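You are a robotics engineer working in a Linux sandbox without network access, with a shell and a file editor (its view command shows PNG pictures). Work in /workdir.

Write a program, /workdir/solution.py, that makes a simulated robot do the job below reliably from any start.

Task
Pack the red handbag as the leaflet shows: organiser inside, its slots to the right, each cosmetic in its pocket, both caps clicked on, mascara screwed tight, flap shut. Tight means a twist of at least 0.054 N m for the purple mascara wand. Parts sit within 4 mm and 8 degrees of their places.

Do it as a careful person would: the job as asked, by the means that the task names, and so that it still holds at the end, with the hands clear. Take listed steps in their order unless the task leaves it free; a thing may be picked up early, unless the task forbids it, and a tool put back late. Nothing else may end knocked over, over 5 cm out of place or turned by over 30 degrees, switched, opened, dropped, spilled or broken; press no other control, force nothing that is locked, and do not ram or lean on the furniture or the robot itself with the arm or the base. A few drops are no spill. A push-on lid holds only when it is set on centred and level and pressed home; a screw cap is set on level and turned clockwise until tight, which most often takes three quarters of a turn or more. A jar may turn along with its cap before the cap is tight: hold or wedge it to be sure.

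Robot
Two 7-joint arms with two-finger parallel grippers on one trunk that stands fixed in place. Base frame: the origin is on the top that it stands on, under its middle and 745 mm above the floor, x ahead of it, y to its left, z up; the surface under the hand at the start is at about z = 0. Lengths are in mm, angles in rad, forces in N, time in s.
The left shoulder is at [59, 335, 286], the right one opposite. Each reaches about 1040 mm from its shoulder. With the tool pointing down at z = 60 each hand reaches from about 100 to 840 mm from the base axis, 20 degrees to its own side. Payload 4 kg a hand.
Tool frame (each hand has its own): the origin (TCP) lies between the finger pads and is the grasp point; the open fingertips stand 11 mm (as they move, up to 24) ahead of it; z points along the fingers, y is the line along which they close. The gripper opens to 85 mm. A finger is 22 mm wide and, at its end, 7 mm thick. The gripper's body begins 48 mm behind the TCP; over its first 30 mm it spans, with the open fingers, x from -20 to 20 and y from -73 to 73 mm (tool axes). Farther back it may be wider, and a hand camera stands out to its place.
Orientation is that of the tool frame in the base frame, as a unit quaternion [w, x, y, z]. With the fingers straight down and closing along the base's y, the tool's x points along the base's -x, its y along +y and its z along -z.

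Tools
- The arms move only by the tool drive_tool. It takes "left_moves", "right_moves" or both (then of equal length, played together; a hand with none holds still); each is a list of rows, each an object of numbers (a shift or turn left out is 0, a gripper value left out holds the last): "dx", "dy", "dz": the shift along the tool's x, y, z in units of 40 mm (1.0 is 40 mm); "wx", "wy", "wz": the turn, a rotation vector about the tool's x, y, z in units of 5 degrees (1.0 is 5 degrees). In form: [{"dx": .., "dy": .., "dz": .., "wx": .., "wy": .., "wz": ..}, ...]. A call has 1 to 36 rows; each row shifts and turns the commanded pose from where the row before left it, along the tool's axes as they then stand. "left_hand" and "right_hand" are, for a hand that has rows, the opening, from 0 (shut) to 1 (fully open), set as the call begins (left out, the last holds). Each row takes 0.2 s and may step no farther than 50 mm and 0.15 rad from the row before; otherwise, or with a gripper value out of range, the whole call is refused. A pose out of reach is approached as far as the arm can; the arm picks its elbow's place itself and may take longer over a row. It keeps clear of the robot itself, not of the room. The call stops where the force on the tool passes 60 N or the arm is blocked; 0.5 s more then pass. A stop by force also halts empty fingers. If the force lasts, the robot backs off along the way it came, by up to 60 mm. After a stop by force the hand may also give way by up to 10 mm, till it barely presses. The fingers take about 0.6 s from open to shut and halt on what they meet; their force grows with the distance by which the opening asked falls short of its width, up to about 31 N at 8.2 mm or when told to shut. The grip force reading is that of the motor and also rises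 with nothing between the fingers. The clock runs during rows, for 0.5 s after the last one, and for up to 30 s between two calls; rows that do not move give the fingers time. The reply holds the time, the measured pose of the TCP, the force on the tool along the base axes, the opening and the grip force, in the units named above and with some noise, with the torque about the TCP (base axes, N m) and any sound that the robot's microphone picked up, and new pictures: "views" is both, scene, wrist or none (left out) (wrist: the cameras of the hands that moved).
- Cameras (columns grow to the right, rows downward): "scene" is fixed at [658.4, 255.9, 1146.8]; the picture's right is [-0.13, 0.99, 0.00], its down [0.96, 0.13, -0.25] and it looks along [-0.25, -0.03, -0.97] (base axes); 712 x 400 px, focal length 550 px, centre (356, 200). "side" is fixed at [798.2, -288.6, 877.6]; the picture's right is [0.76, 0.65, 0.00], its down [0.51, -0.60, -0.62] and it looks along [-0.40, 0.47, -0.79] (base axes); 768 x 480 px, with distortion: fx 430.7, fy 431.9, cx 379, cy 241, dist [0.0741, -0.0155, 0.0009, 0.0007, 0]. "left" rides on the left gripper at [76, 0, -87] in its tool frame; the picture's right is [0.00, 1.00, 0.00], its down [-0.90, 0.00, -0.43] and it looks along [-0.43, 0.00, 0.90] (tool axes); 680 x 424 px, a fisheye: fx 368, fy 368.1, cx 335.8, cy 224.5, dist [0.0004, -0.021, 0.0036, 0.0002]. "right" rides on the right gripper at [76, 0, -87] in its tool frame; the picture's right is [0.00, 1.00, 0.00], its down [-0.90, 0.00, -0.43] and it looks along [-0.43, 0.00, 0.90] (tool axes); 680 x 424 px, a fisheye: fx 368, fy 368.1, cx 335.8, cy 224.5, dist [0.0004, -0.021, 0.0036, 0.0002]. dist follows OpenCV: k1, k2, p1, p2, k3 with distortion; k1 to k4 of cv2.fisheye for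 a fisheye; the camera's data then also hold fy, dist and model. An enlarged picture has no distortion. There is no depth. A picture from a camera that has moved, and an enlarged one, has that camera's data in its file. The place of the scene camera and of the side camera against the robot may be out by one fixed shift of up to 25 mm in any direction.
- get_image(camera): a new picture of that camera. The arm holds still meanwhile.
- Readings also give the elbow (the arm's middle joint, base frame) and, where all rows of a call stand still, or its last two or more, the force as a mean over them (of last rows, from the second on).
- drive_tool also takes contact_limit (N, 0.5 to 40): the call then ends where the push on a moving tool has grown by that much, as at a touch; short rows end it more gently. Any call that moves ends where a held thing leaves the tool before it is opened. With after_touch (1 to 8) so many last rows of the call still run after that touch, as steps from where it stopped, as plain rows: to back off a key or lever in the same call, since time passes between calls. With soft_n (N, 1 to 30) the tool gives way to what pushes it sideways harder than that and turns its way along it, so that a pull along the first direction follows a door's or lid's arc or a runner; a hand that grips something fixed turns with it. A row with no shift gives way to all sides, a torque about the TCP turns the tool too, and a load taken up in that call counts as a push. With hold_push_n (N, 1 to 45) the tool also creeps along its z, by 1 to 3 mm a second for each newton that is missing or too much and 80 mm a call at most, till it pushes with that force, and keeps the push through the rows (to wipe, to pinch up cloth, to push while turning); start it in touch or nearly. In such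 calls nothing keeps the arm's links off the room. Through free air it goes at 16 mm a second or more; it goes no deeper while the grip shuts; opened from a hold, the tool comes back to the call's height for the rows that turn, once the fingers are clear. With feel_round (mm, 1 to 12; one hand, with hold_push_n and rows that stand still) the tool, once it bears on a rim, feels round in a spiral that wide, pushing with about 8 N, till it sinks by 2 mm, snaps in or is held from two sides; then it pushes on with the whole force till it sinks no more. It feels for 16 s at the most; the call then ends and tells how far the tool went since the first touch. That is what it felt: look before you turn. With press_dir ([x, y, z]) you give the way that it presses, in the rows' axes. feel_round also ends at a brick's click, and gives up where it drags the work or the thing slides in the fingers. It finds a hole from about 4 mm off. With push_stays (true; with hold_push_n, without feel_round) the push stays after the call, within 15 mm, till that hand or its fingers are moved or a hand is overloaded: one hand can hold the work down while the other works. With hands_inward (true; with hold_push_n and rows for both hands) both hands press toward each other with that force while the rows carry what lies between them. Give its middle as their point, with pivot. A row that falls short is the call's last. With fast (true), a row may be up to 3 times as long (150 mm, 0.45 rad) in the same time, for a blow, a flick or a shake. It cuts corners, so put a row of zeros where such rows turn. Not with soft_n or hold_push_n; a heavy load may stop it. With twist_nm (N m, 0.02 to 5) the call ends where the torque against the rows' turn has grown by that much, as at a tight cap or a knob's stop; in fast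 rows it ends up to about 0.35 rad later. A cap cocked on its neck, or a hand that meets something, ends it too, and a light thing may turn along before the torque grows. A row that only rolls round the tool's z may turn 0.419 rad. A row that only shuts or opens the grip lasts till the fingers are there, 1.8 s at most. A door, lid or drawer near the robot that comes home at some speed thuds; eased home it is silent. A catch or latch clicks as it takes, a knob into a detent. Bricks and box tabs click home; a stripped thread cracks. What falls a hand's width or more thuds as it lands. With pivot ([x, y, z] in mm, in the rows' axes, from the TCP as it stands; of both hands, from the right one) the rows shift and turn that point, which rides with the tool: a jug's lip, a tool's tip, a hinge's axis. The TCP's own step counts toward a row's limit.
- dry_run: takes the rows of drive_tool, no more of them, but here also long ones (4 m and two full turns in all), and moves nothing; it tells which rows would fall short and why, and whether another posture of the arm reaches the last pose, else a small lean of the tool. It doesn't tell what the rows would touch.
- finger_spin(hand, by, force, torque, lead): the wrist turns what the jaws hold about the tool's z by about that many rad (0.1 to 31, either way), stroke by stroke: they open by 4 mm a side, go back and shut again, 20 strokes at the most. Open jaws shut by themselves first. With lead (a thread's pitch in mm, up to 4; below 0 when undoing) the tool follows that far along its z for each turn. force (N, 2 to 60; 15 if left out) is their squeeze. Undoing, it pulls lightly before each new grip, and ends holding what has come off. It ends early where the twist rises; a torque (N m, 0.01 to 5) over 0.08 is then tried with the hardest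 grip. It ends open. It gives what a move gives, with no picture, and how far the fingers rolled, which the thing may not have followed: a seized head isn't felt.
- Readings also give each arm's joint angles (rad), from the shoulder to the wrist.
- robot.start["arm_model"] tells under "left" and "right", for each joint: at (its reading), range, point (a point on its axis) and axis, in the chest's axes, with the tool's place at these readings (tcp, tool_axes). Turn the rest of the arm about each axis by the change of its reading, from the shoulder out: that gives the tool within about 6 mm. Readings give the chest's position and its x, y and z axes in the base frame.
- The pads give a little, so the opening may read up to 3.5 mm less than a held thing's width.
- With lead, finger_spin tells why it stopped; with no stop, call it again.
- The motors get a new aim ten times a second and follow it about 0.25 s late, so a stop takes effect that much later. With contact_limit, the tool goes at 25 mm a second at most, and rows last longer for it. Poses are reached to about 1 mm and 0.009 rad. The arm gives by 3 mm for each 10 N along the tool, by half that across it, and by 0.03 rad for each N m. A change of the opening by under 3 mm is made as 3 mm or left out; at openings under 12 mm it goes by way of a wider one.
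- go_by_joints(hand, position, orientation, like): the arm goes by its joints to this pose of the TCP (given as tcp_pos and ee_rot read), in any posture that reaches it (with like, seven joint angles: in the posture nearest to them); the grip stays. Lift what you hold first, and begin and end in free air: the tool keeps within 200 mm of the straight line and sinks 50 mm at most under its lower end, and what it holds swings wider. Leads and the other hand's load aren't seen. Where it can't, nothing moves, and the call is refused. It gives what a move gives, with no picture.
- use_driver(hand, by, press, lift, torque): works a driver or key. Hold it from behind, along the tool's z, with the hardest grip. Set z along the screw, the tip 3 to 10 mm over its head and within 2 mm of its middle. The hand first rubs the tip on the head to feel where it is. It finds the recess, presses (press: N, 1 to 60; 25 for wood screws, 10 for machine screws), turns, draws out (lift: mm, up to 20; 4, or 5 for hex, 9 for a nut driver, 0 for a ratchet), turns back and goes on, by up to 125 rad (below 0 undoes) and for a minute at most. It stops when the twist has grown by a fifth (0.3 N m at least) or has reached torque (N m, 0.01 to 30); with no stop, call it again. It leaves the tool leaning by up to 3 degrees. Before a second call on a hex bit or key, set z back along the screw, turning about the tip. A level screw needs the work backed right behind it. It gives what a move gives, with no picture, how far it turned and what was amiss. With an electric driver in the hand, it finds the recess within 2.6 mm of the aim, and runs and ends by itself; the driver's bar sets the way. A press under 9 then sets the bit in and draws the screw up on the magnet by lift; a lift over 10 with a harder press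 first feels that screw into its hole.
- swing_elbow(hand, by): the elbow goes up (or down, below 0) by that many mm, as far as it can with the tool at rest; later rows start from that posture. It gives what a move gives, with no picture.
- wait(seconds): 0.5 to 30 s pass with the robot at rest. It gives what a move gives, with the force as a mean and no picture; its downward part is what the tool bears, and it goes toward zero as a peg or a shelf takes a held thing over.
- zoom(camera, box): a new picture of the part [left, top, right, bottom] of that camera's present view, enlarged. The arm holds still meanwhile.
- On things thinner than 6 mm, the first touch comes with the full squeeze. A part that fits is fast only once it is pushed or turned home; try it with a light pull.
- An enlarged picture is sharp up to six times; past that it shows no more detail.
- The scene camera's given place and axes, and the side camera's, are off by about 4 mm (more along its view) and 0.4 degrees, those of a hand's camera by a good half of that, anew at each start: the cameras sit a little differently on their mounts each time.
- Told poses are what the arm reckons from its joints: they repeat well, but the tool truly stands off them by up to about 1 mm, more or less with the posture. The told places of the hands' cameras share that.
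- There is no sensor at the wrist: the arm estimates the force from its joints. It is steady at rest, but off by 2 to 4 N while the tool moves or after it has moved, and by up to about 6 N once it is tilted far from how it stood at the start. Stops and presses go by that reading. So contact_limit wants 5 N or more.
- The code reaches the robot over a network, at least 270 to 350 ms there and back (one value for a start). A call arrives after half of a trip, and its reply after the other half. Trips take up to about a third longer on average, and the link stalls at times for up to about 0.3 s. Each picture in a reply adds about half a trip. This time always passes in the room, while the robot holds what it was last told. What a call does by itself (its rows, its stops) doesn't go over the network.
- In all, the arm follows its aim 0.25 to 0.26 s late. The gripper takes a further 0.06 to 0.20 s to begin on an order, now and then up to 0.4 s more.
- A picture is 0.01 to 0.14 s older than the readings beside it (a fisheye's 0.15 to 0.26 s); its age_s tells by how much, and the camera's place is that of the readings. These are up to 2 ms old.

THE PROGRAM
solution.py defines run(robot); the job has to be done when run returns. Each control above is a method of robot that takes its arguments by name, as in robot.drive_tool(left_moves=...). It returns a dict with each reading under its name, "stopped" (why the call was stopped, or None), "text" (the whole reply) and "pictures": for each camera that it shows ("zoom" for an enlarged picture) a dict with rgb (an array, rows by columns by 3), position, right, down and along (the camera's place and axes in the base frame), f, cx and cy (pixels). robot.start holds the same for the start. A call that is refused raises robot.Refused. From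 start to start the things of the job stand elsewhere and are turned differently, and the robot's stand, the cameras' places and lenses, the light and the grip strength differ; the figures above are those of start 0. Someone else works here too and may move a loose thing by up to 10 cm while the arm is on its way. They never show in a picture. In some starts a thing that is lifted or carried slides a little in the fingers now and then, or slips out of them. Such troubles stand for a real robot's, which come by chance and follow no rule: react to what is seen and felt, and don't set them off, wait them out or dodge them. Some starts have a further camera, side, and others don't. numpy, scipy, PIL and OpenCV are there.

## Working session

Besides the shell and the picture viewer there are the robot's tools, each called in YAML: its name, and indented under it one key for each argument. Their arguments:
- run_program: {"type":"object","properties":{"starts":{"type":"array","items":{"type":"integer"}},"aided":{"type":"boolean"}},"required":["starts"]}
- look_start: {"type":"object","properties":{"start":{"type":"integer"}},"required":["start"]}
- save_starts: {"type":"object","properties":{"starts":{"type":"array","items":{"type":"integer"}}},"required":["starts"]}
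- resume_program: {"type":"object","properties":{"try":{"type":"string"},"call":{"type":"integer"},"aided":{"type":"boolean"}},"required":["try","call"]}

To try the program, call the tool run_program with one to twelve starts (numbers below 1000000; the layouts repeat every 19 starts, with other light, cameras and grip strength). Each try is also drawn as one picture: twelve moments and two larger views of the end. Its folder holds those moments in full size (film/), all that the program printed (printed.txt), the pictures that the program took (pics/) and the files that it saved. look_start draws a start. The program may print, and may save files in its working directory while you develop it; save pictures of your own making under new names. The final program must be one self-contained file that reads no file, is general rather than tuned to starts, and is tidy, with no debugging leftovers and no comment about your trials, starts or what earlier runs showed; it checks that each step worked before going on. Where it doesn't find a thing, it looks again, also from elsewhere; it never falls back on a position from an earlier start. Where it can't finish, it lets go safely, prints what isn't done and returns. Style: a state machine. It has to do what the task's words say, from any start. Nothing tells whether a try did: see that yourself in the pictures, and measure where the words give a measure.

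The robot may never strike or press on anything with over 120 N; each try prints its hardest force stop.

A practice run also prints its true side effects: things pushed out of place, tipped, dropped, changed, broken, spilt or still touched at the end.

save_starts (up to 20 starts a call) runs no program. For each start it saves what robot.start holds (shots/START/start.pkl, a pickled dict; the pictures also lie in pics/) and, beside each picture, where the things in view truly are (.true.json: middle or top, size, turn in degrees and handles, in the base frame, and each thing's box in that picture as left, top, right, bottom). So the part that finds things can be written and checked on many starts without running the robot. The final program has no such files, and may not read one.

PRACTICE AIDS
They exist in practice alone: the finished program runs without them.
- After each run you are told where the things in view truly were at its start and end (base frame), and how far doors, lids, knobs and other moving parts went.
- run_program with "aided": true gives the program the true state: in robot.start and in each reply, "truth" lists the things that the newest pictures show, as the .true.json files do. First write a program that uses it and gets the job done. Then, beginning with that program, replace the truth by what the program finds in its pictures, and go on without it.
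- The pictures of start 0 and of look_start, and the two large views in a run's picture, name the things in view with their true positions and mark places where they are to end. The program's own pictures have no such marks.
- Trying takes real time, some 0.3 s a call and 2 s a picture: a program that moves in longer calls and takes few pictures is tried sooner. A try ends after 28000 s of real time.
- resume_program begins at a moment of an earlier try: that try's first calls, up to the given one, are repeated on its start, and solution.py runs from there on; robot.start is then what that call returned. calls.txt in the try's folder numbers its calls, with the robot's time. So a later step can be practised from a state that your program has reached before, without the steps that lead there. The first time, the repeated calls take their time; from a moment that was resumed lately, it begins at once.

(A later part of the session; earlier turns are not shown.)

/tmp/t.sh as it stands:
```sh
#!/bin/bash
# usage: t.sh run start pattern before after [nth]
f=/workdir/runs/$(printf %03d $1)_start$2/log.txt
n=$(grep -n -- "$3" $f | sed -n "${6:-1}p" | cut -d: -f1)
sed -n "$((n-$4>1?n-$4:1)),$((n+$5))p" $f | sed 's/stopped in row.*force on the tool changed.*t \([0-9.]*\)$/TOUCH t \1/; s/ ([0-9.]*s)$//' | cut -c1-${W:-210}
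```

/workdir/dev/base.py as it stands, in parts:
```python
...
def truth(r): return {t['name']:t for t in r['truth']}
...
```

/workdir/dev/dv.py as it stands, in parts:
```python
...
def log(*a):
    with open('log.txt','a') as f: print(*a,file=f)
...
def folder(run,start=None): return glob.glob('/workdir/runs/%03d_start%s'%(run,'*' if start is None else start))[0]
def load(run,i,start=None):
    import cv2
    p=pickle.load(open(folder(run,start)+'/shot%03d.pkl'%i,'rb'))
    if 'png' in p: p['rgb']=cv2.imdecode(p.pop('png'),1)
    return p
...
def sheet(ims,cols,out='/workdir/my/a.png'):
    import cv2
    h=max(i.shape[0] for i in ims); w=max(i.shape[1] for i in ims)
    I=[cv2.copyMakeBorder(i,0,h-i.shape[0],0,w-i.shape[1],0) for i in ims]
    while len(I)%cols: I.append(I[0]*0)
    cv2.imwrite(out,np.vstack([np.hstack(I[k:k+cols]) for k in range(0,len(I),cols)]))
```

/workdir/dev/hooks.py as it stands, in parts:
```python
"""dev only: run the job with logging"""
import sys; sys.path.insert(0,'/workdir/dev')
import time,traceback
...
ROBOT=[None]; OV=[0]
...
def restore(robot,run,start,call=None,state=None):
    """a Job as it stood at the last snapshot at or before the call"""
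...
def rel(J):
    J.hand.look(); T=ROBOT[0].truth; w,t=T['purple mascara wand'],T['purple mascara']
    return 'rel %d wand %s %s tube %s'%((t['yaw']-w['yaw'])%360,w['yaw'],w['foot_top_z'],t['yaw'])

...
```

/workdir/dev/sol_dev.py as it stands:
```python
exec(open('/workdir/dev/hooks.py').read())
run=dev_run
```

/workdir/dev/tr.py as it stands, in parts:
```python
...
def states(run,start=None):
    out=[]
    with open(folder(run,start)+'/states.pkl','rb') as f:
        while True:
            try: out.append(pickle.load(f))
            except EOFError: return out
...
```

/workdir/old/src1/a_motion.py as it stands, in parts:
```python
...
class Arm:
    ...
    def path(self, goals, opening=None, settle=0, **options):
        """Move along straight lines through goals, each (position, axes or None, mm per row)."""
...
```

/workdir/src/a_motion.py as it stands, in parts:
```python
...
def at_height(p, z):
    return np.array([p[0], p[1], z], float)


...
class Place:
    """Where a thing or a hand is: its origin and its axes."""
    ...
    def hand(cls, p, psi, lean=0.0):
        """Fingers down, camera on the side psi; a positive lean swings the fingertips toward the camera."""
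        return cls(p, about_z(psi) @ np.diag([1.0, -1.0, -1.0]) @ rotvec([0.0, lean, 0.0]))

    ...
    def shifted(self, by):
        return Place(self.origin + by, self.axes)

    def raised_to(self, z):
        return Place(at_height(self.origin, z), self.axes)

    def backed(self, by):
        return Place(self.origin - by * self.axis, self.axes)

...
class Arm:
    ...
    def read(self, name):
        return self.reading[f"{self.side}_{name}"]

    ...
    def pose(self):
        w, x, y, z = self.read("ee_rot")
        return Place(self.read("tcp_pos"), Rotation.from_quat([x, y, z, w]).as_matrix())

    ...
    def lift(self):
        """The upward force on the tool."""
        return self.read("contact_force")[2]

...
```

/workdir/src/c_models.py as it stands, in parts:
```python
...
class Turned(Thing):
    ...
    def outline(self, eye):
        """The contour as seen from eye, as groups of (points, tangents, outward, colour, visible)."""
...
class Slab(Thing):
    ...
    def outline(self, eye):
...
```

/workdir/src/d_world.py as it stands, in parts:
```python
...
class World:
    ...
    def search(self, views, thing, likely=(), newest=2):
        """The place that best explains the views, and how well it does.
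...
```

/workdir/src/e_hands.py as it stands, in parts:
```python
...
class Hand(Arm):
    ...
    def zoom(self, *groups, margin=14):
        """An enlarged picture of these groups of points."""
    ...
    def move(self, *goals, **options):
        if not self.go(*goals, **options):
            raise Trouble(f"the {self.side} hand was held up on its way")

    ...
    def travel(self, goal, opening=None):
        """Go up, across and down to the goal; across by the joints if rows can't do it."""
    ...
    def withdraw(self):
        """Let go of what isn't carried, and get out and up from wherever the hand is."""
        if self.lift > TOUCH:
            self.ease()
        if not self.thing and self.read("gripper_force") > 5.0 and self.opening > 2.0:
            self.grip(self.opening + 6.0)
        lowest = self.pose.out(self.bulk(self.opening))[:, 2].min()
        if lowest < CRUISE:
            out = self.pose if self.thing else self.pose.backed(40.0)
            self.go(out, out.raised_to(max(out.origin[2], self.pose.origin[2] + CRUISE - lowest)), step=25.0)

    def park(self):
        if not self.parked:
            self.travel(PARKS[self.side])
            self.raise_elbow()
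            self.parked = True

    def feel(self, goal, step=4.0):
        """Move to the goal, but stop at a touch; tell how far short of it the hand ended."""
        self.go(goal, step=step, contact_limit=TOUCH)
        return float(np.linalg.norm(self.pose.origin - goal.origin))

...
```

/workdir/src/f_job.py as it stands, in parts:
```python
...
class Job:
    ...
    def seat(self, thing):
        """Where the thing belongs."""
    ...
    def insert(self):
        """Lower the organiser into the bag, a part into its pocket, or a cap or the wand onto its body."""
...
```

```bash
cd /workdir; W=170 /tmp/t.sh 37 35 "== PRESS" 16 30 | grep -v "borne\|shot"; echo; W=170 /tmp/t.sh 37 48 "== PRESS" 9 14 | grep -v "borne\|shot"
```

```text
 #126 drive l 6  [353.6, 259.7, 196.8] F [1.8, 0.5, -2.4] op 22.9 E [113, 307, 703]   t 268.6
 #127 drive l 2  [354.5, 259.4, 184.0] F [5.2, -0.6, -2.4] op 22.9 E [122, 303, 701]   t 269.9
    hold perfume cap shift [-0.   0.1  0. ] turn [-0.  -0.1 -0. ] share 0.62 agree 0.73  true-old(tool) [-0.2  1.2 -0.3] tilt 1 ov030
    refit organiser [353.4 289.8  78. ] -0.2 share 0.84 moved [ 0.  -0.8  0. ] TRUE [352.0, 290.0, 78.0] 90.0 t0 ov031
 #129 drive l 2  [353.6, 257.5, 168.2] F [3.5, 3.1, -2.3] op 22.9 E [133, 297, 699]   t 271.9
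    hold perfume cap shift [-0.3 -0.2  0. ] turn [-0.  -0.1  0. ] share 0.63 agree 0.62  true-old(tool) [-0.1  0.2 -0.1] tilt 1 ov032
    refit organiser [353.3 290.2  78. ] -0.1 share 0.92 moved [-0.2  0.5  0. ] TRUE [352.0, 290.0, 78.0] 90.0 t0 ov033
 #131 drive l 2  [353.2, 259.3, 158.1] F [2.8, 3.8, -1.9] op 22.9 E [140, 294, 697]   t 273.9
 #132 drive l 2  [353.1, 257.9, 151.8] F [1.4, 1.6, -0.2] op 22.9 E [148, 291, 696]   t 275.1
 #133 drive l 10 {'contact_limit': 6.0} [354.3, 259.2, 129.1] F [1.1, 4.5, -1.2] op 22.9 E [167, 283, 690] TOUCH t 278.4
 #134 drive l 1 {'left_hand': 0.32} [354.3, 259.2, 129.0] F [1.1, 3.9, -2.9] op 27.8 E [167, 283, 690]  heard: snap t 279.7
    NEAR flap 11
 #135 drive l 4  [354.0, 259.1, 174.9] F [2.6, 2.7, -1.7] op 27.8 E [128, 300, 700]   t 281.3
== PRESS perfume cap call 135 t 281.3
 #136 drive l 2  [354.4, 259.5, 188.0] F [0.4, 0.6, -2.0] op 27.8 E [119, 305, 702]   t 282.6
 #137 drive l 2  [353.4, 259.1, 187.7] F [0.5, -0.2, -1.6] op 27.8 E [119, 305, 702]   t 283.9
 #138 drive l 2  [353.0, 258.9, 175.3] F [1.9, 0.5, -2.1] op 27.8 E [129, 300, 700]   t 285.1
 #139 drive l 1 {'left_hand': 0.0} [352.7, 258.8, 175.4] F [1.6, 0.0, -2.7] op 0.0 E [127, 301, 700]   t 286.6
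 #140 drive l 3 {'left_hand': 0.0} [352.8, 259.7, 153.7] F [3.2, 1.2, -1.3] op 0.0 E [144, 293, 696]   t 288.1
 #141 drive l 7 {'contact_limit': 6.0} [354.5, 258.6, 147.0] F [1.5, 0.8, 1.0] op 0.0 E [152, 291, 695] TOUCH t 290.4
 #142 drive l 6 {'hold_push_n': 18.0} [355.5, 258.7, 146.4] F [0.5, 1.3, 17.4] op 0.0 E [152, 291, 695]   t 292.4
 #143 drive l 6 {'hold_push_n': 30.0} [356.5, 258.5, 145.9] F [-1.4, 2.2, 31.9] op 0.0 E [153, 291, 694]   t 294.5
 #144 drive l 3  [355.0, 258.4, 146.7] F [3.9, 1.9, 5.1] op 0.0 E [151, 292, 695]   t 295.9
 #145 drive l 5  [354.4, 259.5, 184.5] F [2.0, 3.4, -2.2] op 0.0 E [121, 306, 701]   t 297.8
!! TROUBLE the perfume cap has not clicked on
== RECOVER perfume cap call 145 t 297.8
 #146 drive l 2  [354.1, 258.7, 189.5] F [3.3, 2.9, -3.0] op 0.0 E [118, 307, 702]   t 299.2
 #147 drive l 10 {'left_hand': 1.0} [333.8, 355.5, 374.8] F [2.3, 1.9, -1.2] op 85.1 E [-56, 360, 689]   t 302.0
    search handbag -> handbag [304.8 292.1 120.6] 0.6 0.86 TRUE [352.0, 291.0, 80.0] 91.0 t0
    refit organiser [355.  290.4  78. ] -0.0 share 0.91 moved [ 3.6 -1.6  0. ] TRUE [353.0, 290.0, 78.0] 90.0 t0 ov034
== FIND perfume cap call 148 t 302.0
 #149 drive l 4 {'left_hand': 1.0} [324.0, 295.2, 333.9] F [0.5, 1.5, -1.0] op 85.1 E [-42, 371, 692]   t 304.7
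    search perfume cap -> perfume cap [355.6 259.5 108. ] -0.0 0.96 TRUE [353.0, 259.0, 109.0] 90.0 t0
== PRESS perfume cap call 150 t 304.7
 #151 drive l 7  [354.4, 259.6, 205.8] F [0.9, 2.0, -1.4] op 85.1 E [108, 311, 703]   t 307.8
 #152 drive l 2  [355.7, 260.1, 174.8] F [0.8, 0.1, 1.1] op 85.1 E [130, 302, 700]   t 309.1
 #153 drive l 1 {'left_hand': 0.0} [355.6, 260.1, 174.9] F [0.8, 0.1, 1.1] op 0.0 E [129, 302, 700]   t 310.7
 #154 drive l 3 {'left_hand': 0.0} [354.5, 259.1, 154.6] F [1.0, -0.5, -0.6] op 0.0 E [145, 291, 696]   t 312.2
 #155 drive l 8 {'contact_limit': 6.0} [356.2, 258.8, 146.8] F [-0.1, 2.9, 0.2] op 0.0 E [152, 289, 694] TOUCH t 314.5
 #156 drive l 6 {'hold_push_n': 18.0} [358.0, 258.5, 146.1] F [0.0, 4.3, 19.6] op 0.0 E [152, 289, 694]   t 316.5
 #157 drive l 6 {'hold_push_n': 30.0} [359.0, 258.6, 145.9] F [-1.0, 4.6, 28.8] op 0.0 E [152, 289, 694]   t 318.6
 #158 drive l 3  [358.2, 259.0, 146.6] F [2.3, 1.6, 8.5] op 0.0 E [153, 290, 694]   t 320.0

    hold perfume cap shift [ 0.2 -0.1  0. ] turn [-0.  0. -0.] share 0.44 agree 0.62  true-old(tool) [-2.9 -0.5  0.2] tilt 1 ov033
    refit organiser [435.2 187.1  78. ] -46.5 share 0.97 moved [ 0.2 -0.   0. ] TRUE [438.0, 189.0, 78.0] 44.0 t0 ov034
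 #151 drive l 3  [412.9, 167.5, 158.9] F [0.3, 1.2, 0.8] op 22.8 E [253, 359, 659]   t 312.7
 #152 drive l 2  [412.7, 166.3, 150.9] F [-0.8, 1.4, 1.5] op 22.8 E [258, 358, 656]   t 314.0
 #153 drive l 10 {'contact_limit': 6.0} [413.6, 166.4, 129.0] F [0.6, 1.4, 0.4] op 22.8 E [273, 353, 648] TOUCH t 317.1
 #154 drive l 1 {'left_hand': 0.32} [413.7, 166.2, 129.0] F [0.4, 1.2, 0.8] op 27.6 E [273, 353, 648]   t 318.4
    NEAR flap 11
 #155 drive l 4  [413.4, 166.2, 175.4] F [0.0, 1.8, 1.0] op 27.6 E [243, 360, 664]   t 320.0
== PRESS perfume cap call 155 t 320.0
 #156 drive l 2  [413.6, 166.2, 187.9] F [-0.5, 1.0, 0.4] op 27.6 E [235, 362, 667]   t 321.4
 #157 drive l 2  [412.8, 165.6, 187.7] F [0.1, 2.3, 0.8] op 27.6 E [235, 361, 668]   t 322.7
 #158 drive l 2  [412.7, 165.3, 175.9] F [0.8, 1.1, 1.0] op 27.6 E [242, 359, 664]   t 324.0
 #159 drive l 1 {'left_hand': 0.0} [412.8, 165.4, 176.0] F [0.8, 1.2, 1.1] op 0.0 E [242, 359, 664]   t 325.4
 #160 drive l 3 {'left_hand': 0.0} [412.9, 165.7, 153.7] F [0.1, 2.1, 1.7] op 0.0 E [256, 356, 658]   t 326.9
 #161 drive l 7 {'contact_limit': 6.0} [412.7, 166.0, 142.7] F [0.5, 0.7, 0.7] op 0.0 E [264, 356, 653]   t 329.2
!! TROUBLE the top of the perfume cap is not felt where it should be
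== RECOVER perfume cap call 161 t 329.2
 #162 drive l 5  [412.9, 166.1, 182.2] F [0.4, 0.9, -1.0] op 0.0 E [238, 362, 666]   t 331.2
 #163 drive l 2  [412.5, 166.0, 189.4] F [-0.2, 2.3, -1.5] op 0.0 E [233, 362, 668]   t 332.5
 #164 drive l 16 {'left_hand': 1.0} [443.6, 242.9, 374.1] F [-0.1, 3.7, 0.0] op 85.0 E [69, 341, 706]   t 336.6
    search handbag -> handbag [402.  226.7 120.6] -46.1 0.89 TRUE [437.0, 191.0, 80.0] 44.0 t0
    refit organiser [436.3 188.1  78. ] -46.0 share 0.77 moved [1.  2.5 0. ] TRUE [438.0, 189.0, 78.0] 44.0 t0 ov035
```

```bash
cd /workdir && grep -v "^ #\|borne" runs/037_start56/log.txt | sed 's/ ([0-9.]*s)$//' | cut -c1-170 | head -32
```

```text
== SURVEY organiser call 0 t 0.0
    search handbag -> handbag [295.1 302.9 120.6] 179.9 0.86 TRUE [360.0, 290.0, 80.0] 90.0 t0
    search handbag -> handbag [288.8 311.4 120.6] 0.0 0.69 TRUE [360.0, 290.0, 80.0] 90.0 t0
    search handbag -> handbag [311.5 289.7 120.6] -0.2 0.92 TRUE [360.0, 290.0, 80.0] 90.0 t0
    refit work board [351.3 287.9  11. ] -0.2 share 0.85 moved [-0.3 -1.6  0. ] TRUE [350.0, 290.0, 11.0] 90.0 t0 ov000
    search organiser -> organiser [255.5  30.5  72. ] -0.2 0.80 TRUE [255.0, 32.0, 72.0] 90.0 t0
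    search perfume -> perfume [145.9 257.3  11.5] LY -178 0.83 TRUE [145.0, 258.0, 11.0] -88.0 t90
    search mascara -> None 0.00 TRUE [375.0, 30.0, 41.0] 90.0 t0
    search lipstick -> None 0.00 TRUE [473.0, -105.0, 36.0] -103.0 t0
    search perfume cap -> perfume cap [156.1 257.   11.5] LY 178 0.45 TRUE [455.0, 100.0, 35.0] 90.0 t0
    search lipstick cap -> None 0.00 TRUE [528.0, -51.0, 10.0] -160.0 t90
    search mascara wand -> None 0.00 TRUE [455.0, 30.0, 70.0] 90.0 t0
    search highlighter carton -> None 0.00 TRUE [310.0, 510.0, 46.0] 90.0 t0
    search perfume cap -> None 0.00 TRUE [455.0, 100.0, 35.0] 90.0 t0
    search mascara -> mascara [376.3  29.1  53. ] 0.0 0.69 TRUE [375.0, 30.0, 41.0] 90.0 t0
    search lipstick -> None 0.00 TRUE [473.0, -105.0, 36.0] -103.0 t0
    search perfume cap -> perfume cap [455.8  96.8  35. ] 0.0 0.86 TRUE [455.0, 100.0, 35.0] 90.0 t0
    search lipstick cap -> None 0.00 TRUE [528.0, -51.0, 10.0] -160.0 t90
    search mascara wand -> mascara wand [409.   27.6  30. ] LY 179 0.78 TRUE [455.0, 30.0, 70.0] 90.0 t0
    search highlighter carton -> None 0.00 TRUE [310.0, 510.0, 46.0] 90.0 t0
    search mascara -> None 0.00 TRUE [375.0, 30.0, 41.0] 90.0 t0
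    search mascara -> mascara [376.5  28.7  53. ] 0.0 0.70 TRUE [375.0, 30.0, 41.0] 90.0 t0
    search lipstick -> lipstick [ 473.2 -106.2   35.5] 0.0 0.84 TRUE [473.0, -105.0, 36.0] -103.0 t0
    search lipstick cap -> lipstick cap [530.2 -54.3   9.5] LY 71 0.84 TRUE [528.0, -51.0, 10.0] -160.0 t90
    search highlighter carton -> None 0.00 TRUE [310.0, 510.0, 46.0] 90.0 t0
    search lipstick -> lipstick [ 473.2 -106.2   35.5] 0.0 0.84 TRUE [473.0, -105.0, 36.0] -103.0 t0
    NEAR robot -35
    search highlighter carton -> None 0.00 TRUE [310.0, 510.0, 46.0] 90.0 t0
    search highlighter carton -> highlighter carton [310.4 509.6  58. ] 0.1 0.31 TRUE [310.0, 510.0, 46.0] 90.0 t0
    search highlighter carton -> highlighter carton [308.1 505.3  58. ] 2.3 0.31 TRUE [310.0, 510.0, 46.0] 90.0 t0
== CALIBRATE organiser call 19 t 56.5
    search organiser -> organiser [255.2  31.1  72. ] -0.2 0.86 TRUE [255.0, 32.0, 72.0] 90.0 t0
```

```bash
cd /workdir && cat > /tmp/z1.py <<'E'
import re,glob
for d in sorted(glob.glob('runs/03[467]_start*')):
    L=open(d+'/log.txt').read().split('\n'); st=None; out=[]; seen=set()
    for l in L:
        m=re.match(r'== (\w+) (.*) call',l)
        if m:
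            st=(m[1],m[2]); first=st not in seen; seen.add(st)
            if first and st[0] in('PRESS',): out.append('| '+st[1][:3])
            continue
        m=re.match(r' #\d+ drive \w \d+ (\{.*\})? \[([-\d.]+), ([-\d.]+), ([-\d.]+)\] F \[.*?, .*?, (.*?)\]',l)
        if m and first and st[0]=='PRESS' and m[1] and ('contact' in m[1] or 'push' in m[1]): out.append('%s(%.0f)%s%s'%(m[4],float(m[5]),'T'*('stopped' in l),'S'*('snap' in l)))
        elif m and st[0]=='INSERT' and 'snap' in l: out.append('[S]')
    if out: print(d[5:],*out)
E
python3 /tmp/z1.py
```

```text
034_start15 | per 145.8(1)TS [S] | lip 135.3(2)T 134.6(18) 134.1(31)
034_start2 | per 145.9(0)T 144.1(18)S [S] | lip 134.9(2)T 134.2(18) 133.7(30)
034_start3 [S] | per 146.5(2)T 145.8(17) 145.5(30) [S] | lip 135.3(1)T 134.5(17) 134.2(30)
034_start6 [S] | per 145.2(-0)T 144.6(19) 144.5(30) [S] | lip 135.4(4)T 134.7(18) 134.3(28)
034_start7 | per 145.9(2)T 143.9(18)S | lip 135.6(2)T 134.0(17)S
036_start27 [S] | per 146.6(-0)T 145.8(19) 145.5(30) [S] | lip 135.0(1)T 134.3(18) 134.2(31)
036_start33 | per 145.9(2)T 143.9(18)S [S] | lip 134.5(5) 133.9(18) 133.7(31)
036_start38 | per 146.1(1)T 144.2(19)S | lip 135.5(1)TS
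036_start42 | per 145.9(-3)TS [S] | lip 135.2(-2)T 134.3(19) 134.1(30)
036_start47 | per 146.1(3)T 144.4(19)S | lip 136.2(3)T 134.2(18)S
036_start49 | per 146.1(2)T 144.3(17)S [S] | lip 134.5(5) 134.1(18) 133.7(30)
037_start34 | per 146.0(3)T 144.1(17)S [S] | lip 134.9(2)T 134.2(20) 133.7(32)
037_start35 [S] | per 147.0(1)T 146.4(17) 145.9(32)
037_start36 [S] | per 145.1(2)T 144.5(16) 144.3(30) [S] | lip 135.2(-0)T 134.4(18) 134.1(30)
037_start43 | per 146.0(2)T 144.1(18)S | lip 136.1(2)T 134.0(18)S
037_start45 | per 146.0(2)T 144.2(17)S [S] | lip 135.0(1)T 134.3(19) 134.0(28)
037_start46 | per 146.0(3)T 144.2(18)S | lip 136.1(3)T 134.2(17)S
037_start48 [S] | per 142.7(1)
037_start61 | per 146.0(2)T 144.4(18)S | lip 136.1(2)T 134.2(16)S
037_start66 [S] | per 144.9(0)T 144.2(18) 143.9(31) [S] | lip 135.2(1)T 134.3(18) 134.0(30)
```

```bash
cd /workdir && grep -n "contact_limit" runs/037_start48/log.txt | cut -c1-140 | sed 's/stopped.*//' ; grep -n "refit\|hold" runs/037_start48/log.txt | sed 's/ ([0-9.]*s)$//' | cut -c1-170 | sed -n '1,12p;28,38p'; ls runs/037_start48/film
```

```text
56: #26 drive l 9 {'contact_limit': 6.0} [178.4, 88.0, 118.2] F [0.2, 1.9, 0.8] op 23.4 E [57, 212, 690]   t 64.7
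70: #36 drive l 36 {'contact_limit': 6.0} [436.5, 191.5, 131.6] F [-0.6, 0.8, 0.3] op 8.0 E [193, 132, 632]   t 88.7
71: #37 drive l 4 {'contact_limit': 6.0} [436.7, 191.0, 123.6] F [0.3, 1.9, 0.4] op 8.0 E [198, 130, 630]   t 90.3
110: #62 drive l 9 {'contact_limit': 6.0} [298.6, 324.6, 64.0] F [0.3, 3.5, 1.0] op 37.1 E [245, 460, 641]   t 149.7
123: #71 drive l 9 {'contact_limit': 6.0} [211.3, 94.1, 87.0] F [-1.5, -0.2, 2.5] op 22.4 E [136, 105, 633] 
135: #79 drive l 9 {'contact_limit': 6.0} [217.5, 102.0, 89.9] F [0.0, 2.6, 0.7] op 37.4 E [225, 267, 668]   t 190.6
153: #90 drive l 7 {'contact_limit': 6.0} [412.9, 166.5, 117.3] F [-1.4, 0.9, 0.3] op 22.8 E [280, 350, 644]   t 208.3
173: #100 drive l 9 {'contact_limit': 6.0} [258.9, -0.6, 79.3] F [-0.1, 2.6, 1.7] op 30.4 E [188, 162, 650]   t 228.9
191: #111 drive l 8 {'contact_limit': 6.0} [389.5, 145.1, 117.5] F [-0.3, 1.7, 0.0] op 15.0 E [216, 254, 669]   t 246.8
211: #121 drive l 9 {'contact_limit': 6.0} [209.3, -47.2, 76.8] F [0.5, 0.9, 1.1] op 27.6 E [165, 131, 641]   t 262.8
229: #132 drive l 6 {'contact_limit': 6.0} [367.9, 123.7, 118.1] F [-1.3, 1.3, 0.8] op 13.6 E [205, 240, 670]   t 280.2
249: #142 drive l 9 {'contact_limit': 6.0} [364.4, -10.6, 55.4] F [-0.3, 1.2, 0.5] op 37.1 E [323, 206, 590]   t 299.7
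266: #153 drive l 10 {'contact_limit': 6.0} [413.6, 166.4, 129.0] F [0.6, 1.4, 0.4] op 22.8 E [273, 353, 648] 
276: #161 drive l 7 {'contact_limit': 6.0} [412.7, 166.0, 142.7] F [0.5, 0.7, 0.7] op 0.0 E [264, 356, 653]   t 329.2
294: #172 drive l 8 {'contact_limit': 6.0} [415.1, 167.1, 142.8] F [-0.5, 2.1, 1.6] op 0.0 E [260, 351, 655]   t 350.5
312: #183 drive l 8 {'contact_limit': 6.0} [414.9, 167.1, 142.2] F [-0.6, 0.9, 2.5] op 0.0 E [258, 346, 657]   t 372.4
330: #194 drive l 8 {'contact_limit': 6.0} [414.5, 166.8, 142.1] F [-0.1, 1.3, 5.2] op 0.0 E [256, 343, 658]   t 393.5
348: #205 drive l 7 {'contact_limit': 6.0} [414.5, 167.0, 142.4] F [-1.3, 0.8, 1.5] op 0.0 E [250, 334, 661]   t 414.6
366: #216 drive l 8 {'contact_limit': 6.0} [413.8, 167.1, 142.3] F [-0.7, 1.7, 0.4] op 0.0 E [247, 333, 663]   t 436.2
384: #227 drive l 7 {'contact_limit': 6.0} [414.1, 167.5, 142.2] F [1.1, 0.2, 0.4] op 0.0 E [246, 326, 663]   t 457.9
402: #238 drive l 7 {'contact_limit': 6.0} [414.8, 167.2, 142.1] F [-0.2, 0.8, 0.2] op 0.0 E [244, 322, 664]   t 479.2
16:    refit work board [432.8 199.4  11. ] -46.0 share 0.57 moved [-1.6  0.1  0. ] TRUE [430.0, 198.0, 11.0] 44.0 t0 ov000
45:    refit organiser [178.1  87.8  72. ] -46.1 share 0.85 moved [-2.   1.2  0. ] TRUE [178.0, 87.0, 72.0] 44.0 t0 ov001
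46:    refit handbag [404.1 228.4 120.6] -46.1 share 0.68 moved [-2.6  0.2  0. ] TRUE [437.0, 191.0, 80.0] 44.0 t0 ov002
47:    refit work board [430.  199.2  11. ] -46.0 share 0.56 moved [-2.8 -0.3  0. ] TRUE [430.0, 198.0, 11.0] 44.0 t0 ov003
53:    refit organiser [178.6  88.3  72. ] -46.1 share 0.97 moved [0.5 0.5 0. ] TRUE [178.0, 87.0, 72.0] 44.0 t0 ov004
64:    hold organiser shift [-0.9  0.8  0.2] turn [-0.5 -0.6  0.1] share 0.97 agree 0.89  true-old(tool) [-0.2  1.6 -0.5] tilt 1 ov005
65:    refit handbag [401.8 227.7 120.6] -46.0 share 0.96 moved [-2.3 -0.6  0. ] TRUE [437.0, 191.0, 80.0] 44.0 t0 ov006
79:    refit handbag [402.  228.1 120.6] -46.1 share 0.73 moved [0.1 0.4 0. ] TRUE [437.0, 191.0, 80.0] 44.0 t0 ov007
81:    refit organiser [436.3 191.   78. ] -46.5 share 0.97 moved [-0.2 -0.7  0. ] TRUE [437.0, 189.0, 78.0] 44.0 t0 ov008
98:    refit perfume [297.9 311.5  40. ] 0.0 share 0.47 moved [-0.  -0.1  0. ] TRUE [300.0, 313.0, 40.0] -170.0 t0 ov009
107:    refit perfume [298.  312.8  40. ] 0.0 share 0.59 moved [0.1 1.3 0. ] TRUE [300.0, 313.0, 40.0] -170.0 t0 ov010
121:    hold perfume shift [-0.8 -0.6 -0.1] turn [-0.1 -0.  -0.1] share 0.87 agree 0.90  true-old(tool) [-1.   1.7  0.5] tilt 1 ov011
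224:    hold lipstick shift [-0.2 -0.1 -0. ] turn [0.  0.1 0. ] share 0.79 agree 0.42  true-old(tool) [-0.5  1.8  0. ] tilt 0 ov027
225:    refit organiser [436.7 190.3  78. ] -46.4 share 0.94 moved [0.  0.2 0. ] TRUE [438.0, 189.0, 78.0] 44.0 t0 ov028
237:    refit organiser [436.8 189.8  78. ] -46.3 share 0.95 moved [ 0.  -0.5  0. ] TRUE [438.0, 189.0, 78.0] 44.0 t0 ov029
246:    refit perfume cap [363.8 -10.8  35. ] -46.0 share 0.67 moved [-2.4 -2.5  0. ] TRUE [366.0, -10.0, 35.0] 44.0 t0 ov030
257:    hold perfume cap shift [ 0.1 -0.5  0. ] turn [ 0.  0. -0.] share 0.48 agree 0.71  true-old(tool) [-2.6 -1.1 -0.3] tilt 2 ov031
258:    refit organiser [435.1 187.1  78. ] -46.4 share 0.66 moved [-1.7 -2.7  0. ] TRUE [438.0, 189.0, 78.0] 44.0 t0 ov032
262:    hold perfume cap shift [ 0.2 -0.1  0. ] turn [-0.  0. -0.] share 0.44 agree 0.62  true-old(tool) [-2.9 -0.5  0.2] tilt 1 ov033
263:    refit organiser [435.2 187.1  78. ] -46.5 share 0.97 moved [ 0.2 -0.   0. ] TRUE [438.0, 189.0, 78.0] 44.0 t0 ov034
284:    refit organiser [436.3 188.1  78. ] -46.0 share 0.77 moved [1.  2.5 0. ] TRUE [438.0, 189.0, 78.0] 44.0 t0 ov035
302:    refit organiser [436.3 188.1  78. ] -46.2 share 0.85 moved [0.2 0.1 0. ] TRUE [438.0, 189.0, 78.0] 44.0 t0 ov036
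320:    refit organiser [436.2 188.1  78. ] -46.3 share 0.91 moved [ 0.1 -0.1  0. ] TRUE [438.0, 189.0, 78.0] 44.0 t0 ov037
00_0s.png
01_22s.png
02_54s.png
03_74s.png
04_100s.png
05_128s.png
06_174s.png
07_223s.png
08_277s.png
09_325s.png
10_408s.png
11_489s.png
```

```bash
cd /workdir && python3 - <<'E'
import sys; sys.path.insert(0,'/workdir/dev')
from dv import *
import cv2,re
for s in (48,35,66):
    L=open(folder(37,s)+'/log.txt').read()
    i=L.index('== PRESS'); k=int(re.search(r'shot (\d+)',L[i:])[1])
    for j in (k-1,k,k+1):
        p=load(37,j,s); print(s,j,[(t['name'][5:],t['centre'],t['foot_top_z'],t['tilt']) for t in p['truth'] if 'perfume' in t['name'] or 'organ' in t['name']])
    if s==48: ims=[np.ascontiguousarray(load(37,j,s)['rgb'][...,::-1]) for j in (k-1,k+1)]
ims.append(cv2.imread(folder(37,48)+'/film/09_325s.png'))
ims=[cv2.resize(i,None,fx=min(600/i.shape[1],400/i.shape[0]),fy=min(600/i.shape[1],400/i.shape[0]),interpolation=cv2.INTER_AREA) for i in ims]
sheet(ims,3)
E
sed -n 266p runs/037_start48/log.txt | cut -c130-
```

```text
48 30 [(' organiser', [438.0, 189.0, 78.0], [28.0, 128.0], 0), ('perfume spray', [416.0, 167.0, 75.0], [35.0, 115.0], 0), ('perfume cap', [415.0, 167.0, 148.0], [135.0, 161.0], 1)]
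48 31 [(' organiser', [438.0, 189.0, 78.0], [28.0, 128.0], 0), ('perfume spray', [417.0, 166.0, 75.0], [35.0, 115.0], 0), ('perfume cap', [417.0, 166.0, 108.0], [95.0, 121.0], 0)]
48 32 [(' organiser', [438.0, 189.0, 78.0], [28.0, 128.0], 0), ('perfume spray', [417.0, 166.0, 75.0], [35.0, 115.0], 0), ('perfume cap', [417.0, 166.0, 108.0], [95.0, 121.0], 0)]
35 29 [(' organiser', [352.0, 290.0, 78.0], [28.0, 128.0], 0), ('perfume spray', [353.0, 260.0, 75.0], [35.0, 115.0], 0), ('perfume cap', [353.0, 258.0, 148.0], [135.0, 161.0], 1)]
35 30 [(' organiser', [353.0, 290.0, 78.0], [28.0, 128.0], 0), ('perfume spray', [353.0, 260.0, 75.0], [35.0, 115.0], 0), ('perfume cap', [353.0, 259.0, 109.0], [96.0, 122.0], 0)]
35 31 [(' organiser', [353.0, 290.0, 78.0], [28.0, 128.0], 0), ('perfume spray', [353.0, 260.0, 75.0], [35.0, 115.0], 0), ('perfume cap', [353.0, 259.0, 109.0], [96.0, 122.0], 0)]
66 25 [(' organiser', [315.0, 306.0, 78.0], [28.0, 128.0], 0), ('perfume spray', [314.0, 274.0, 75.0], [35.0, 115.0], 0), ('perfume cap', [314.0, 275.0, 148.0], [135.0, 161.0], 0)]
66 26 [(' organiser', [315.0, 306.0, 78.0], [28.0, 128.0], 0), ('perfume spray', [315.0, 275.0, 75.0], [35.0, 115.0], 0), ('perfume cap', [315.0, 275.0, 108.0], [95.0, 121.0], 0)]
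66 27 [(' organiser', [315.0, 306.0, 78.0], [28.0, 128.0], 0), ('perfume spray', [315.0, 275.0, 75.0], [35.0, 115.0], 0), ('perfume cap', [315.0, 275.0, 108.0], [95.0, 121.0], 0)]
 hand): the force on the tool changed by as much as was asked; the commanded pose now lies on the row's line, as far along as the tool got heard: snap | stopped in row 10 (left hand): the force on the tool changed by as much as was asked; the commanded pose now lies on the row's line, as far along as the tool got t 317.1
```

View /workdir/my/a.png

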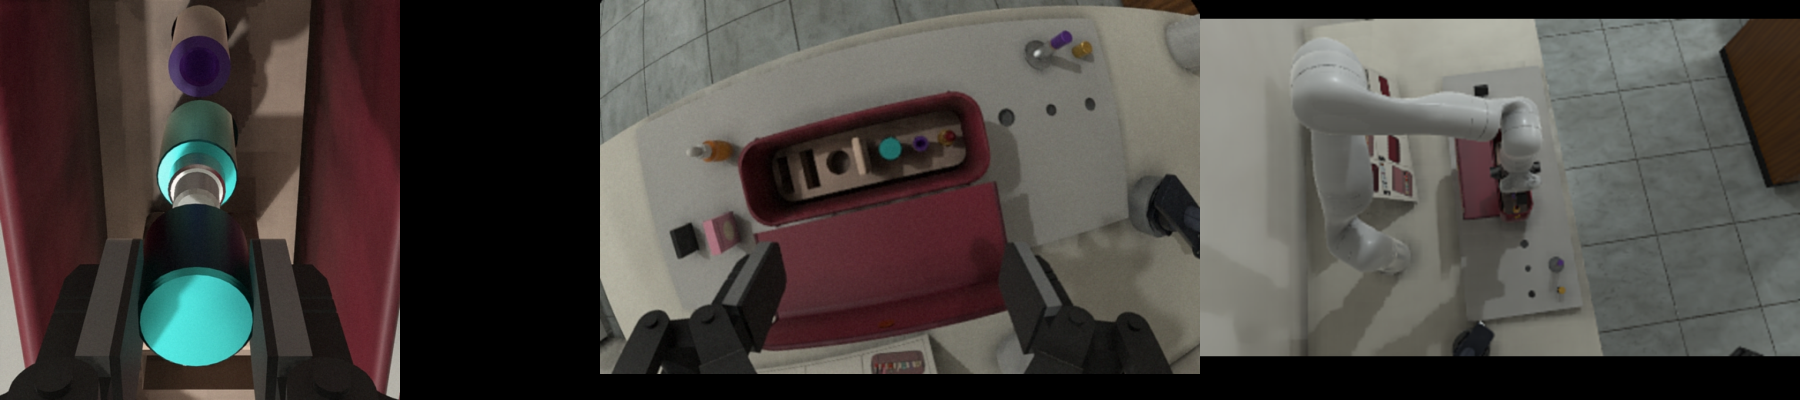

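```bash
cd /workdir && cat > solution.py <<'E'
exec(open('/workdir/dev/hooks.py').read())
def run(robot):
    J=restore(robot,37,48,160); h=J.hand; p0=h.pose
    def rep(t): print(t,h.pose.origin,'F',h.read('contact_force'),'op',h.opening,h.read('gripper_force'))
    for z in (148,146,144,142,141,140,139):
        h.go(p0.raised_to(z),rest=3); rep(z)
        if h.lift>12: break
    v=h.zoom(J.outline(PERFUME_CAP),margin=60); cv2.imwrite('a.png',v.picture['rgb'][...,::-1])
    print([(t['name'],t['centre'],t['foot_top_z'],t['tilt']) for n,t in ROBOT[0].truth.items() if 'perfume' in n])
    for d in ((4,0),(-4,0),(0,4)):
        h.go(p0); q=p0.shifted([*d,0]); h.go(q); h.feel(q.raised_to(136),2.); rep(d)
E
```

```text
(no output)
```

resume_program:
  try: "037_start48"
  call: 160
  aided: true

```text
start 48: the program ran to its end; ended at 355 s after 17 calls; force stops 0; side effects: bag perfume cap is still touched; picture: runs/038_start48/film.png
truly, at the start (base frame, mm): red handbag middle [437.0, 191.0, 80.0], turned 44.0 degrees; beige organiser middle [178.0, 87.0, 72.0], turned 44.0 degrees; gold lipstick middle [210.0, -49.0, 46.0], turned 44.0 degrees; purple mascara middle [260.0, -1.0, 41.0], turned 44.0 degrees; teal perfume spray middle [300.0, 313.0, 40.0], turned -170.0 degrees; orange serum bottle middle [622.0, 287.0, 69.0], turned 44.0 degrees; pink highlighter carton middle [560.0, 380.0, 46.0], turned 44.0 degrees; black blusher compact middle [617.0, 435.0, 40.0], turned 44.0 degrees; gold lipstick cap middle [265.0, -107.0, 31.0], turned 44.0 degrees; purple mascara wand middle [316.0, -58.0, 70.0], turned 44.0 degrees; teal perfume cap middle [366.0, -10.0, 35.0], turned 44.0 degrees; red handbag flap middle [360.0,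 270.0, 163.0], turned to 172.0 degrees (shut 0.0, open 172.0); white work board middle [430.0, 198.0, 11.0], turned 44.0 degrees; steel wand stand middle [316.0, -58.0, 49.0], turned 44.0 degrees; handbag leaflet middle [289.0, 597.0, 133.0], turned 50.0 degrees
truly, at the end (base frame, mm): red handbag middle [437.0, 191.0, 80.0], turned 44.0 degrees; beige organiser middle [438.0, 188.0, 78.0], turned 44.0 degrees; gold lipstick middle [370.0, 121.0, 71.0], turned 44.0 degrees; purple mascara middle [393.0, 145.0, 66.0], turned 44.0 degrees; teal perfume spray middle [417.0, 167.0, 75.0], turned -11.0 degrees; orange serum bottle middle [622.0, 287.0, 69.0], turned 44.0 degrees; pink highlighter carton middle [560.0, 380.0, 46.0], turned 44.0 degrees; black blusher compact middle [617.0, 435.0, 40.0], turned 44.0 degrees; gold lipstick cap middle [265.0, -107.0, 31.0], turned 44.0 degrees; purple mascara wand middle [316.0, -58.0, 70.0], turned 44.0 degrees; teal perfume cap middle [416.0, 167.0, 108.0], turned 43.0 degrees; red handbag flap middle [360.0, 270.0, 163.0], turned to 172.0 degrees (shut 0.0, open 172.0); white work board middle [430.0, 198.0, 11.0], turned 44.0 degrees; steel wand stand middle [316.0, -58.0, 49.0], turned 44.0 degrees; handbag leaflet middle [289.0, 597.0, 133.0], turned 50.0 degrees
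truly, parts that move: red handbag flap turns from 0 (shut) to 172 (open) degrees: 172 at the start, 172 to 172 on the way, 172 at the end
148 [413.1 165.7 148.4] F [-0.3, 1.5, 2.3] op 0.0 21.9
146 [412.4 165.6 145.9] F [-0.8, 0.5, 0.0] op 0.0 22.0
144 [412.7 165.4 143.7] F [-0.6, 2.3, 0.8] op 0.0 22.6
142 [412.6 165.6 142.7] F [-0.5, 2.2, 1.2] op 0.0 22.6
141 [412.9 165.3 142.4] F [-0.3, 1.9, 5.7] op 0.0 17.8
140 [413.7 164.9 142.1] F [-1.0, 2.4, 10.4] op 0.0 18.4
139 [413.4 164.9 141.9] F [-0.7, 1.5, 16.7] op 0.0 18.1
[('teal perfume spray', [417.0, 166.0, 75.0], [35.0, 115.0], 0), ('teal perfume cap', [417.0, 166.0, 108.0], [95.0, 121.0], 1)]
(4, 0) [417.5 165.5 142.4] F [-0.8, 1.7, 1.5] op 0.0 18.0
(-4, 0) [408.6 165.2 142.3] F [0.8, 2.0, 0.4] op 0.0 17.9
(0, 4) [413.1 169.  142.4] F [0.2, 2.2, 1.9] op 0.0 18.4
```

```bash
cd /workdir && sed -i "s#runs/03\[467\]_start\*#runs/03[012]_start*#" /tmp/z1.py && python3 /tmp/z1.py; python3 - <<'E'
exec(open('/workdir/dev/tr.py').read())
for r,s in ((32,10),(37,48),(37,35),(37,36),(37,66),(37,45),(37,43),(37,34),(37,46),(37,61)):
    d=states(r,s)[-1]; st=pickle.load(open(folder(r,s)+'/start.pkl','rb'))
    m=d['cams']['left'][0]; print(r,s,m[:3],np.degrees(m[3:]),st['chest position'])
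E
```

```text
030_start0 | per 146.2(2)T 144.6(17)S | lip 136.1(2)T 134.4(17)S
030_start4 | per 146.1(3)T 144.6(17)S [S] | lip 135.2(2)T 134.3(20) 134.2(30)
030_start9 | per 146.2(-0)TS [S] | lip 134.9(-0)T 134.2(18) 133.7(30)
031_start1 | per 146.2(0)T 144.5(18)S [S] | lip 134.6(6) 134.3(18) 134.1(31)
031_start5 | per 146.2(2)TS [S] | lip 134.7(5) 134.2(18) 134.0(30)
032_start10 | per 145.2(7) 143.7(17)S | lip 135.7(1)T 133.9(18)S
032_start12 [S] | per 145.0(7) 144.6(18) 144.2(30) [S] | lip 135.2(2)T 134.3(18) 134.0(30)
032_start13 | per 146.2(1)T 144.1(17)S [S] | lip 134.4(5) 133.8(17) 133.7(29)
032_start7 [S] | per 146.0(1)T 145.5(19) 144.8(30)
32 10 [-1.47  0.19  0.75] [ 0.07 -0.14 -0.06] [-0.2, -0.1, 285.9]
37 48 [ 0.18  2.08 -0.2 ] [-0.01 -0.24 -0.11] [0.1, -0.0, 285.8]
37 35 [ 0.43 -0.8   5.37] [ 0.03 -0.05 -0.06] [0.1, 0.1, 285.7]
37 36 [-0.79  0.18  4.75] [ 0.   -0.11 -0.08] [-0.0, -0.0, 285.8]
37 66 [ 0.85 -0.97 -2.44] [-0.38 -0.03 -0.02] [-0.0, -0.1, 285.8]
37 45 [ 1.29  1.82 -0.42] [-0.06  0.26  0.08] [0.1, -0.0, 285.8]
37 43 [-0.45 -1.97 -1.35] [-0.08  0.15  0.07] [-0.1, -0.1, 285.9]
37 34 [ 0.22  2.09 -1.83] [ 0.13 -0.08 -0.04] [0.0, -0.1, 285.9]
37 46 [-1.84 -3.91  1.54] [-0.1  -0.09 -0.05] [0.0, -0.0, 285.9]
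37 61 [ 0.03 -1.64 -3.65] [ 0.01 -0.01 -0.01] [0.2, -0.1, 285.6]
```

```bash
cd /workdir && cat > solution.py <<'E'
exec(open('/workdir/dev/hooks.py').read())
def run(robot):
    J=restore(robot,37,48,160); h=J.hand; p0=h.pose; O=J.places[ORGANISER]
    def rep(t,z): print(t,'tip-top %.1f'%(h.pose.origin[2]-24.2-z),h.pose.origin,'F',h.read('contact_force'),'op',h.opening,h.read('gripper_force'))
    def probe(t,p,z,psi):
        q=Place.hand(at_height(p,z+24.2),psi); h.travel(q.backed(10)); h.feel(q.backed(-6),2.); rep(t,z); h.go(q.backed(20))
    h.go(p0.raised_to(180))
    probe('tab',O.out([0,0,0]),128,O.yaw)
    probe('cap0',J.seat(PERFUME).origin,121,O.yaw+np.pi/2)
    probe('cap180',J.seat(PERFUME).origin,121,O.yaw-np.pi/2)
    probe('mascara',J.seat(MASCARA).origin,97,O.yaw+np.pi/2)
    probe('board',J.places[BOARD].out([110,-60,0]),22,O.yaw)
    probe('board',J.places[BOARD].out([110,-60,0]),22,O.yaw-np.pi/2)
E
```

```text
(no output)
```

resume_program:
  try: "037_start48"
  call: 160
  aided: true

```text
start 48: the program crashed; ended at 393 s after 29 calls; force stops 1, the hardest at 60 N; side effects: none; picture: runs/039_start48/film.png
truly, at the start (base frame, mm): red handbag middle [437.0, 191.0, 80.0], turned 44.0 degrees; beige organiser middle [178.0, 87.0, 72.0], turned 44.0 degrees; gold lipstick middle [210.0, -49.0, 46.0], turned 44.0 degrees; purple mascara middle [260.0, -1.0, 41.0], turned 44.0 degrees; teal perfume spray middle [300.0, 313.0, 40.0], turned -170.0 degrees; orange serum bottle middle [622.0, 287.0, 69.0], turned 44.0 degrees; pink highlighter carton middle [560.0, 380.0, 46.0], turned 44.0 degrees; black blusher compact middle [617.0, 435.0, 40.0], turned 44.0 degrees; gold lipstick cap middle [265.0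, -107.0, 31.0], turned 44.0 degrees; purple mascara wand middle [316.0, -58.0, 70.0], turned 44.0 degrees; teal perfume cap middle [366.0, -10.0, 35.0], turned 44.0 degrees; red handbag flap middle [360.0, 270.0, 163.0], turned to 172.0 degrees (shut 0.0, open 172.0); white work board middle [430.0, 198.0, 11.0], turned 44.0 degrees; steel wand stand middle [316.0, -58.0, 49.0], turned 44.0 degrees; handbag leaflet middle [289.0, 597.0, 133.0], turned 50.0 degrees
truly, at the end (base frame, mm): red handbag middle [437.0, 191.0, 80.0], turned 44.0 degrees; beige organiser middle [438.0, 189.0, 78.0], turned 44.0 degrees; gold lipstick middle [370.0, 121.0, 71.0], turned 44.0 degrees; purple mascara middle [393.0, 145.0, 66.0], turned 44.0 degrees; teal perfume spray middle [417.0, 166.0, 75.0], turned -11.0 degrees; orange serum bottle middle [622.0, 287.0, 69.0], turned 44.0 degrees; pink highlighter carton middle [560.0, 380.0, 46.0], turned 44.0 degrees; black blusher compact middle [617.0, 435.0, 40.0], turned 44.0 degrees; gold lipstick cap middle [265.0, -107.0, 31.0], turned 44.0 degrees; purple mascara wand middle [316.0, -58.0, 70.0], turned 44.0 degrees; teal perfume cap middle [417.0, 166.0, 108.0], turned 43.0 degrees; white work board middle [430.0, 198.0, 11.0], turned 44.0 degrees; steel wand stand middle [316.0, -58.0, 49.0], turned 44.0 degrees; red handbag flap middle [360.0, 270.0, 163.0], turned to 172.0 degrees (shut 0.0, open 172.0)
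truly, parts that move: red handbag flap turns from 0 (shut) to 172 (open) degrees: 172 at the start, 172 to 172 on the way, 172 at the end
tab tip-top -3.6 [435.5 187.  148.6] F [-0.4, 2.2, 2.0] op 0.0 23.1
cap0 tip-top -3.6 [414.5 165.9 141.6] F [-1.7, 0.9, 5.8] op 0.0 17.9
cap180 tip-top -2.8 [413.3 165.7 142.4] F [0.4, 2.1, 2.3] op 0.0 17.8
mascara tip-top -3.6 [388.9 142.6 117.6] F [-0.1, 1.8, 4.1] op 0.0 18.3
board tip-top -4.0 [463.3  77.8  42.2] F [-0.9, 3.9, 5.1] op 0.0 18.0
Traceback (most recent call last):
  File "solution.py", line 13, in run
    probe('board',J.places[BOARD].out([110,-60,0]),22,O.yaw-np.pi/2)
    ~~~~~^^^^^^^^^^^^^^^^^^^^^^^^^^^^^^^^^^^^^^^^^^^^^^^^^^^^^^^^^^^
  File "solution.py", line 6, in probe
    q=Place.hand(at_height(p,z+24.2),psi); h.travel(q.backed(10)); h.feel(q.backed(-6),2.); rep(t,z); h.go(q.backed(20))
                                           ~~~~~~~~^^^^^^^^^^^^^^
  File "<string>", line 1095, in travel
  File "<string>", line 1059, in move
<run_path>.Trouble: the left hand was held up on its way
```

```bash
cd /workdir && cat > solution.py <<'E'
exec(open('/workdir/dev/hooks.py').read())
def run(robot):
    robot=ROBOT[0]=Log(robot); J=Job(robot); h=J.hand
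    for x in J.hands: x.park()
    h.travel(Place.hand([463,78,300],-0.8),0.0)
    def probe(p,z,psi):
        q=Place.hand(at_height(p,z+24.2),psi); h.move(q.raised_to(300)); h.move(q.backed(12)); h.feel(q.backed(-7),2.)
        print('tip-top %.1f'%(h.pose.origin[2]-24.2-z),h.pose.origin,'F',h.read('contact_force'),'op',h.opening,h.read('gripper_force'),h.read('joint angles')); h.go(q.raised_to(300))
    probe([463,78],22,-0.8)
    probe([120,140],0,-1.5)
E
```

```text
(no output)
```

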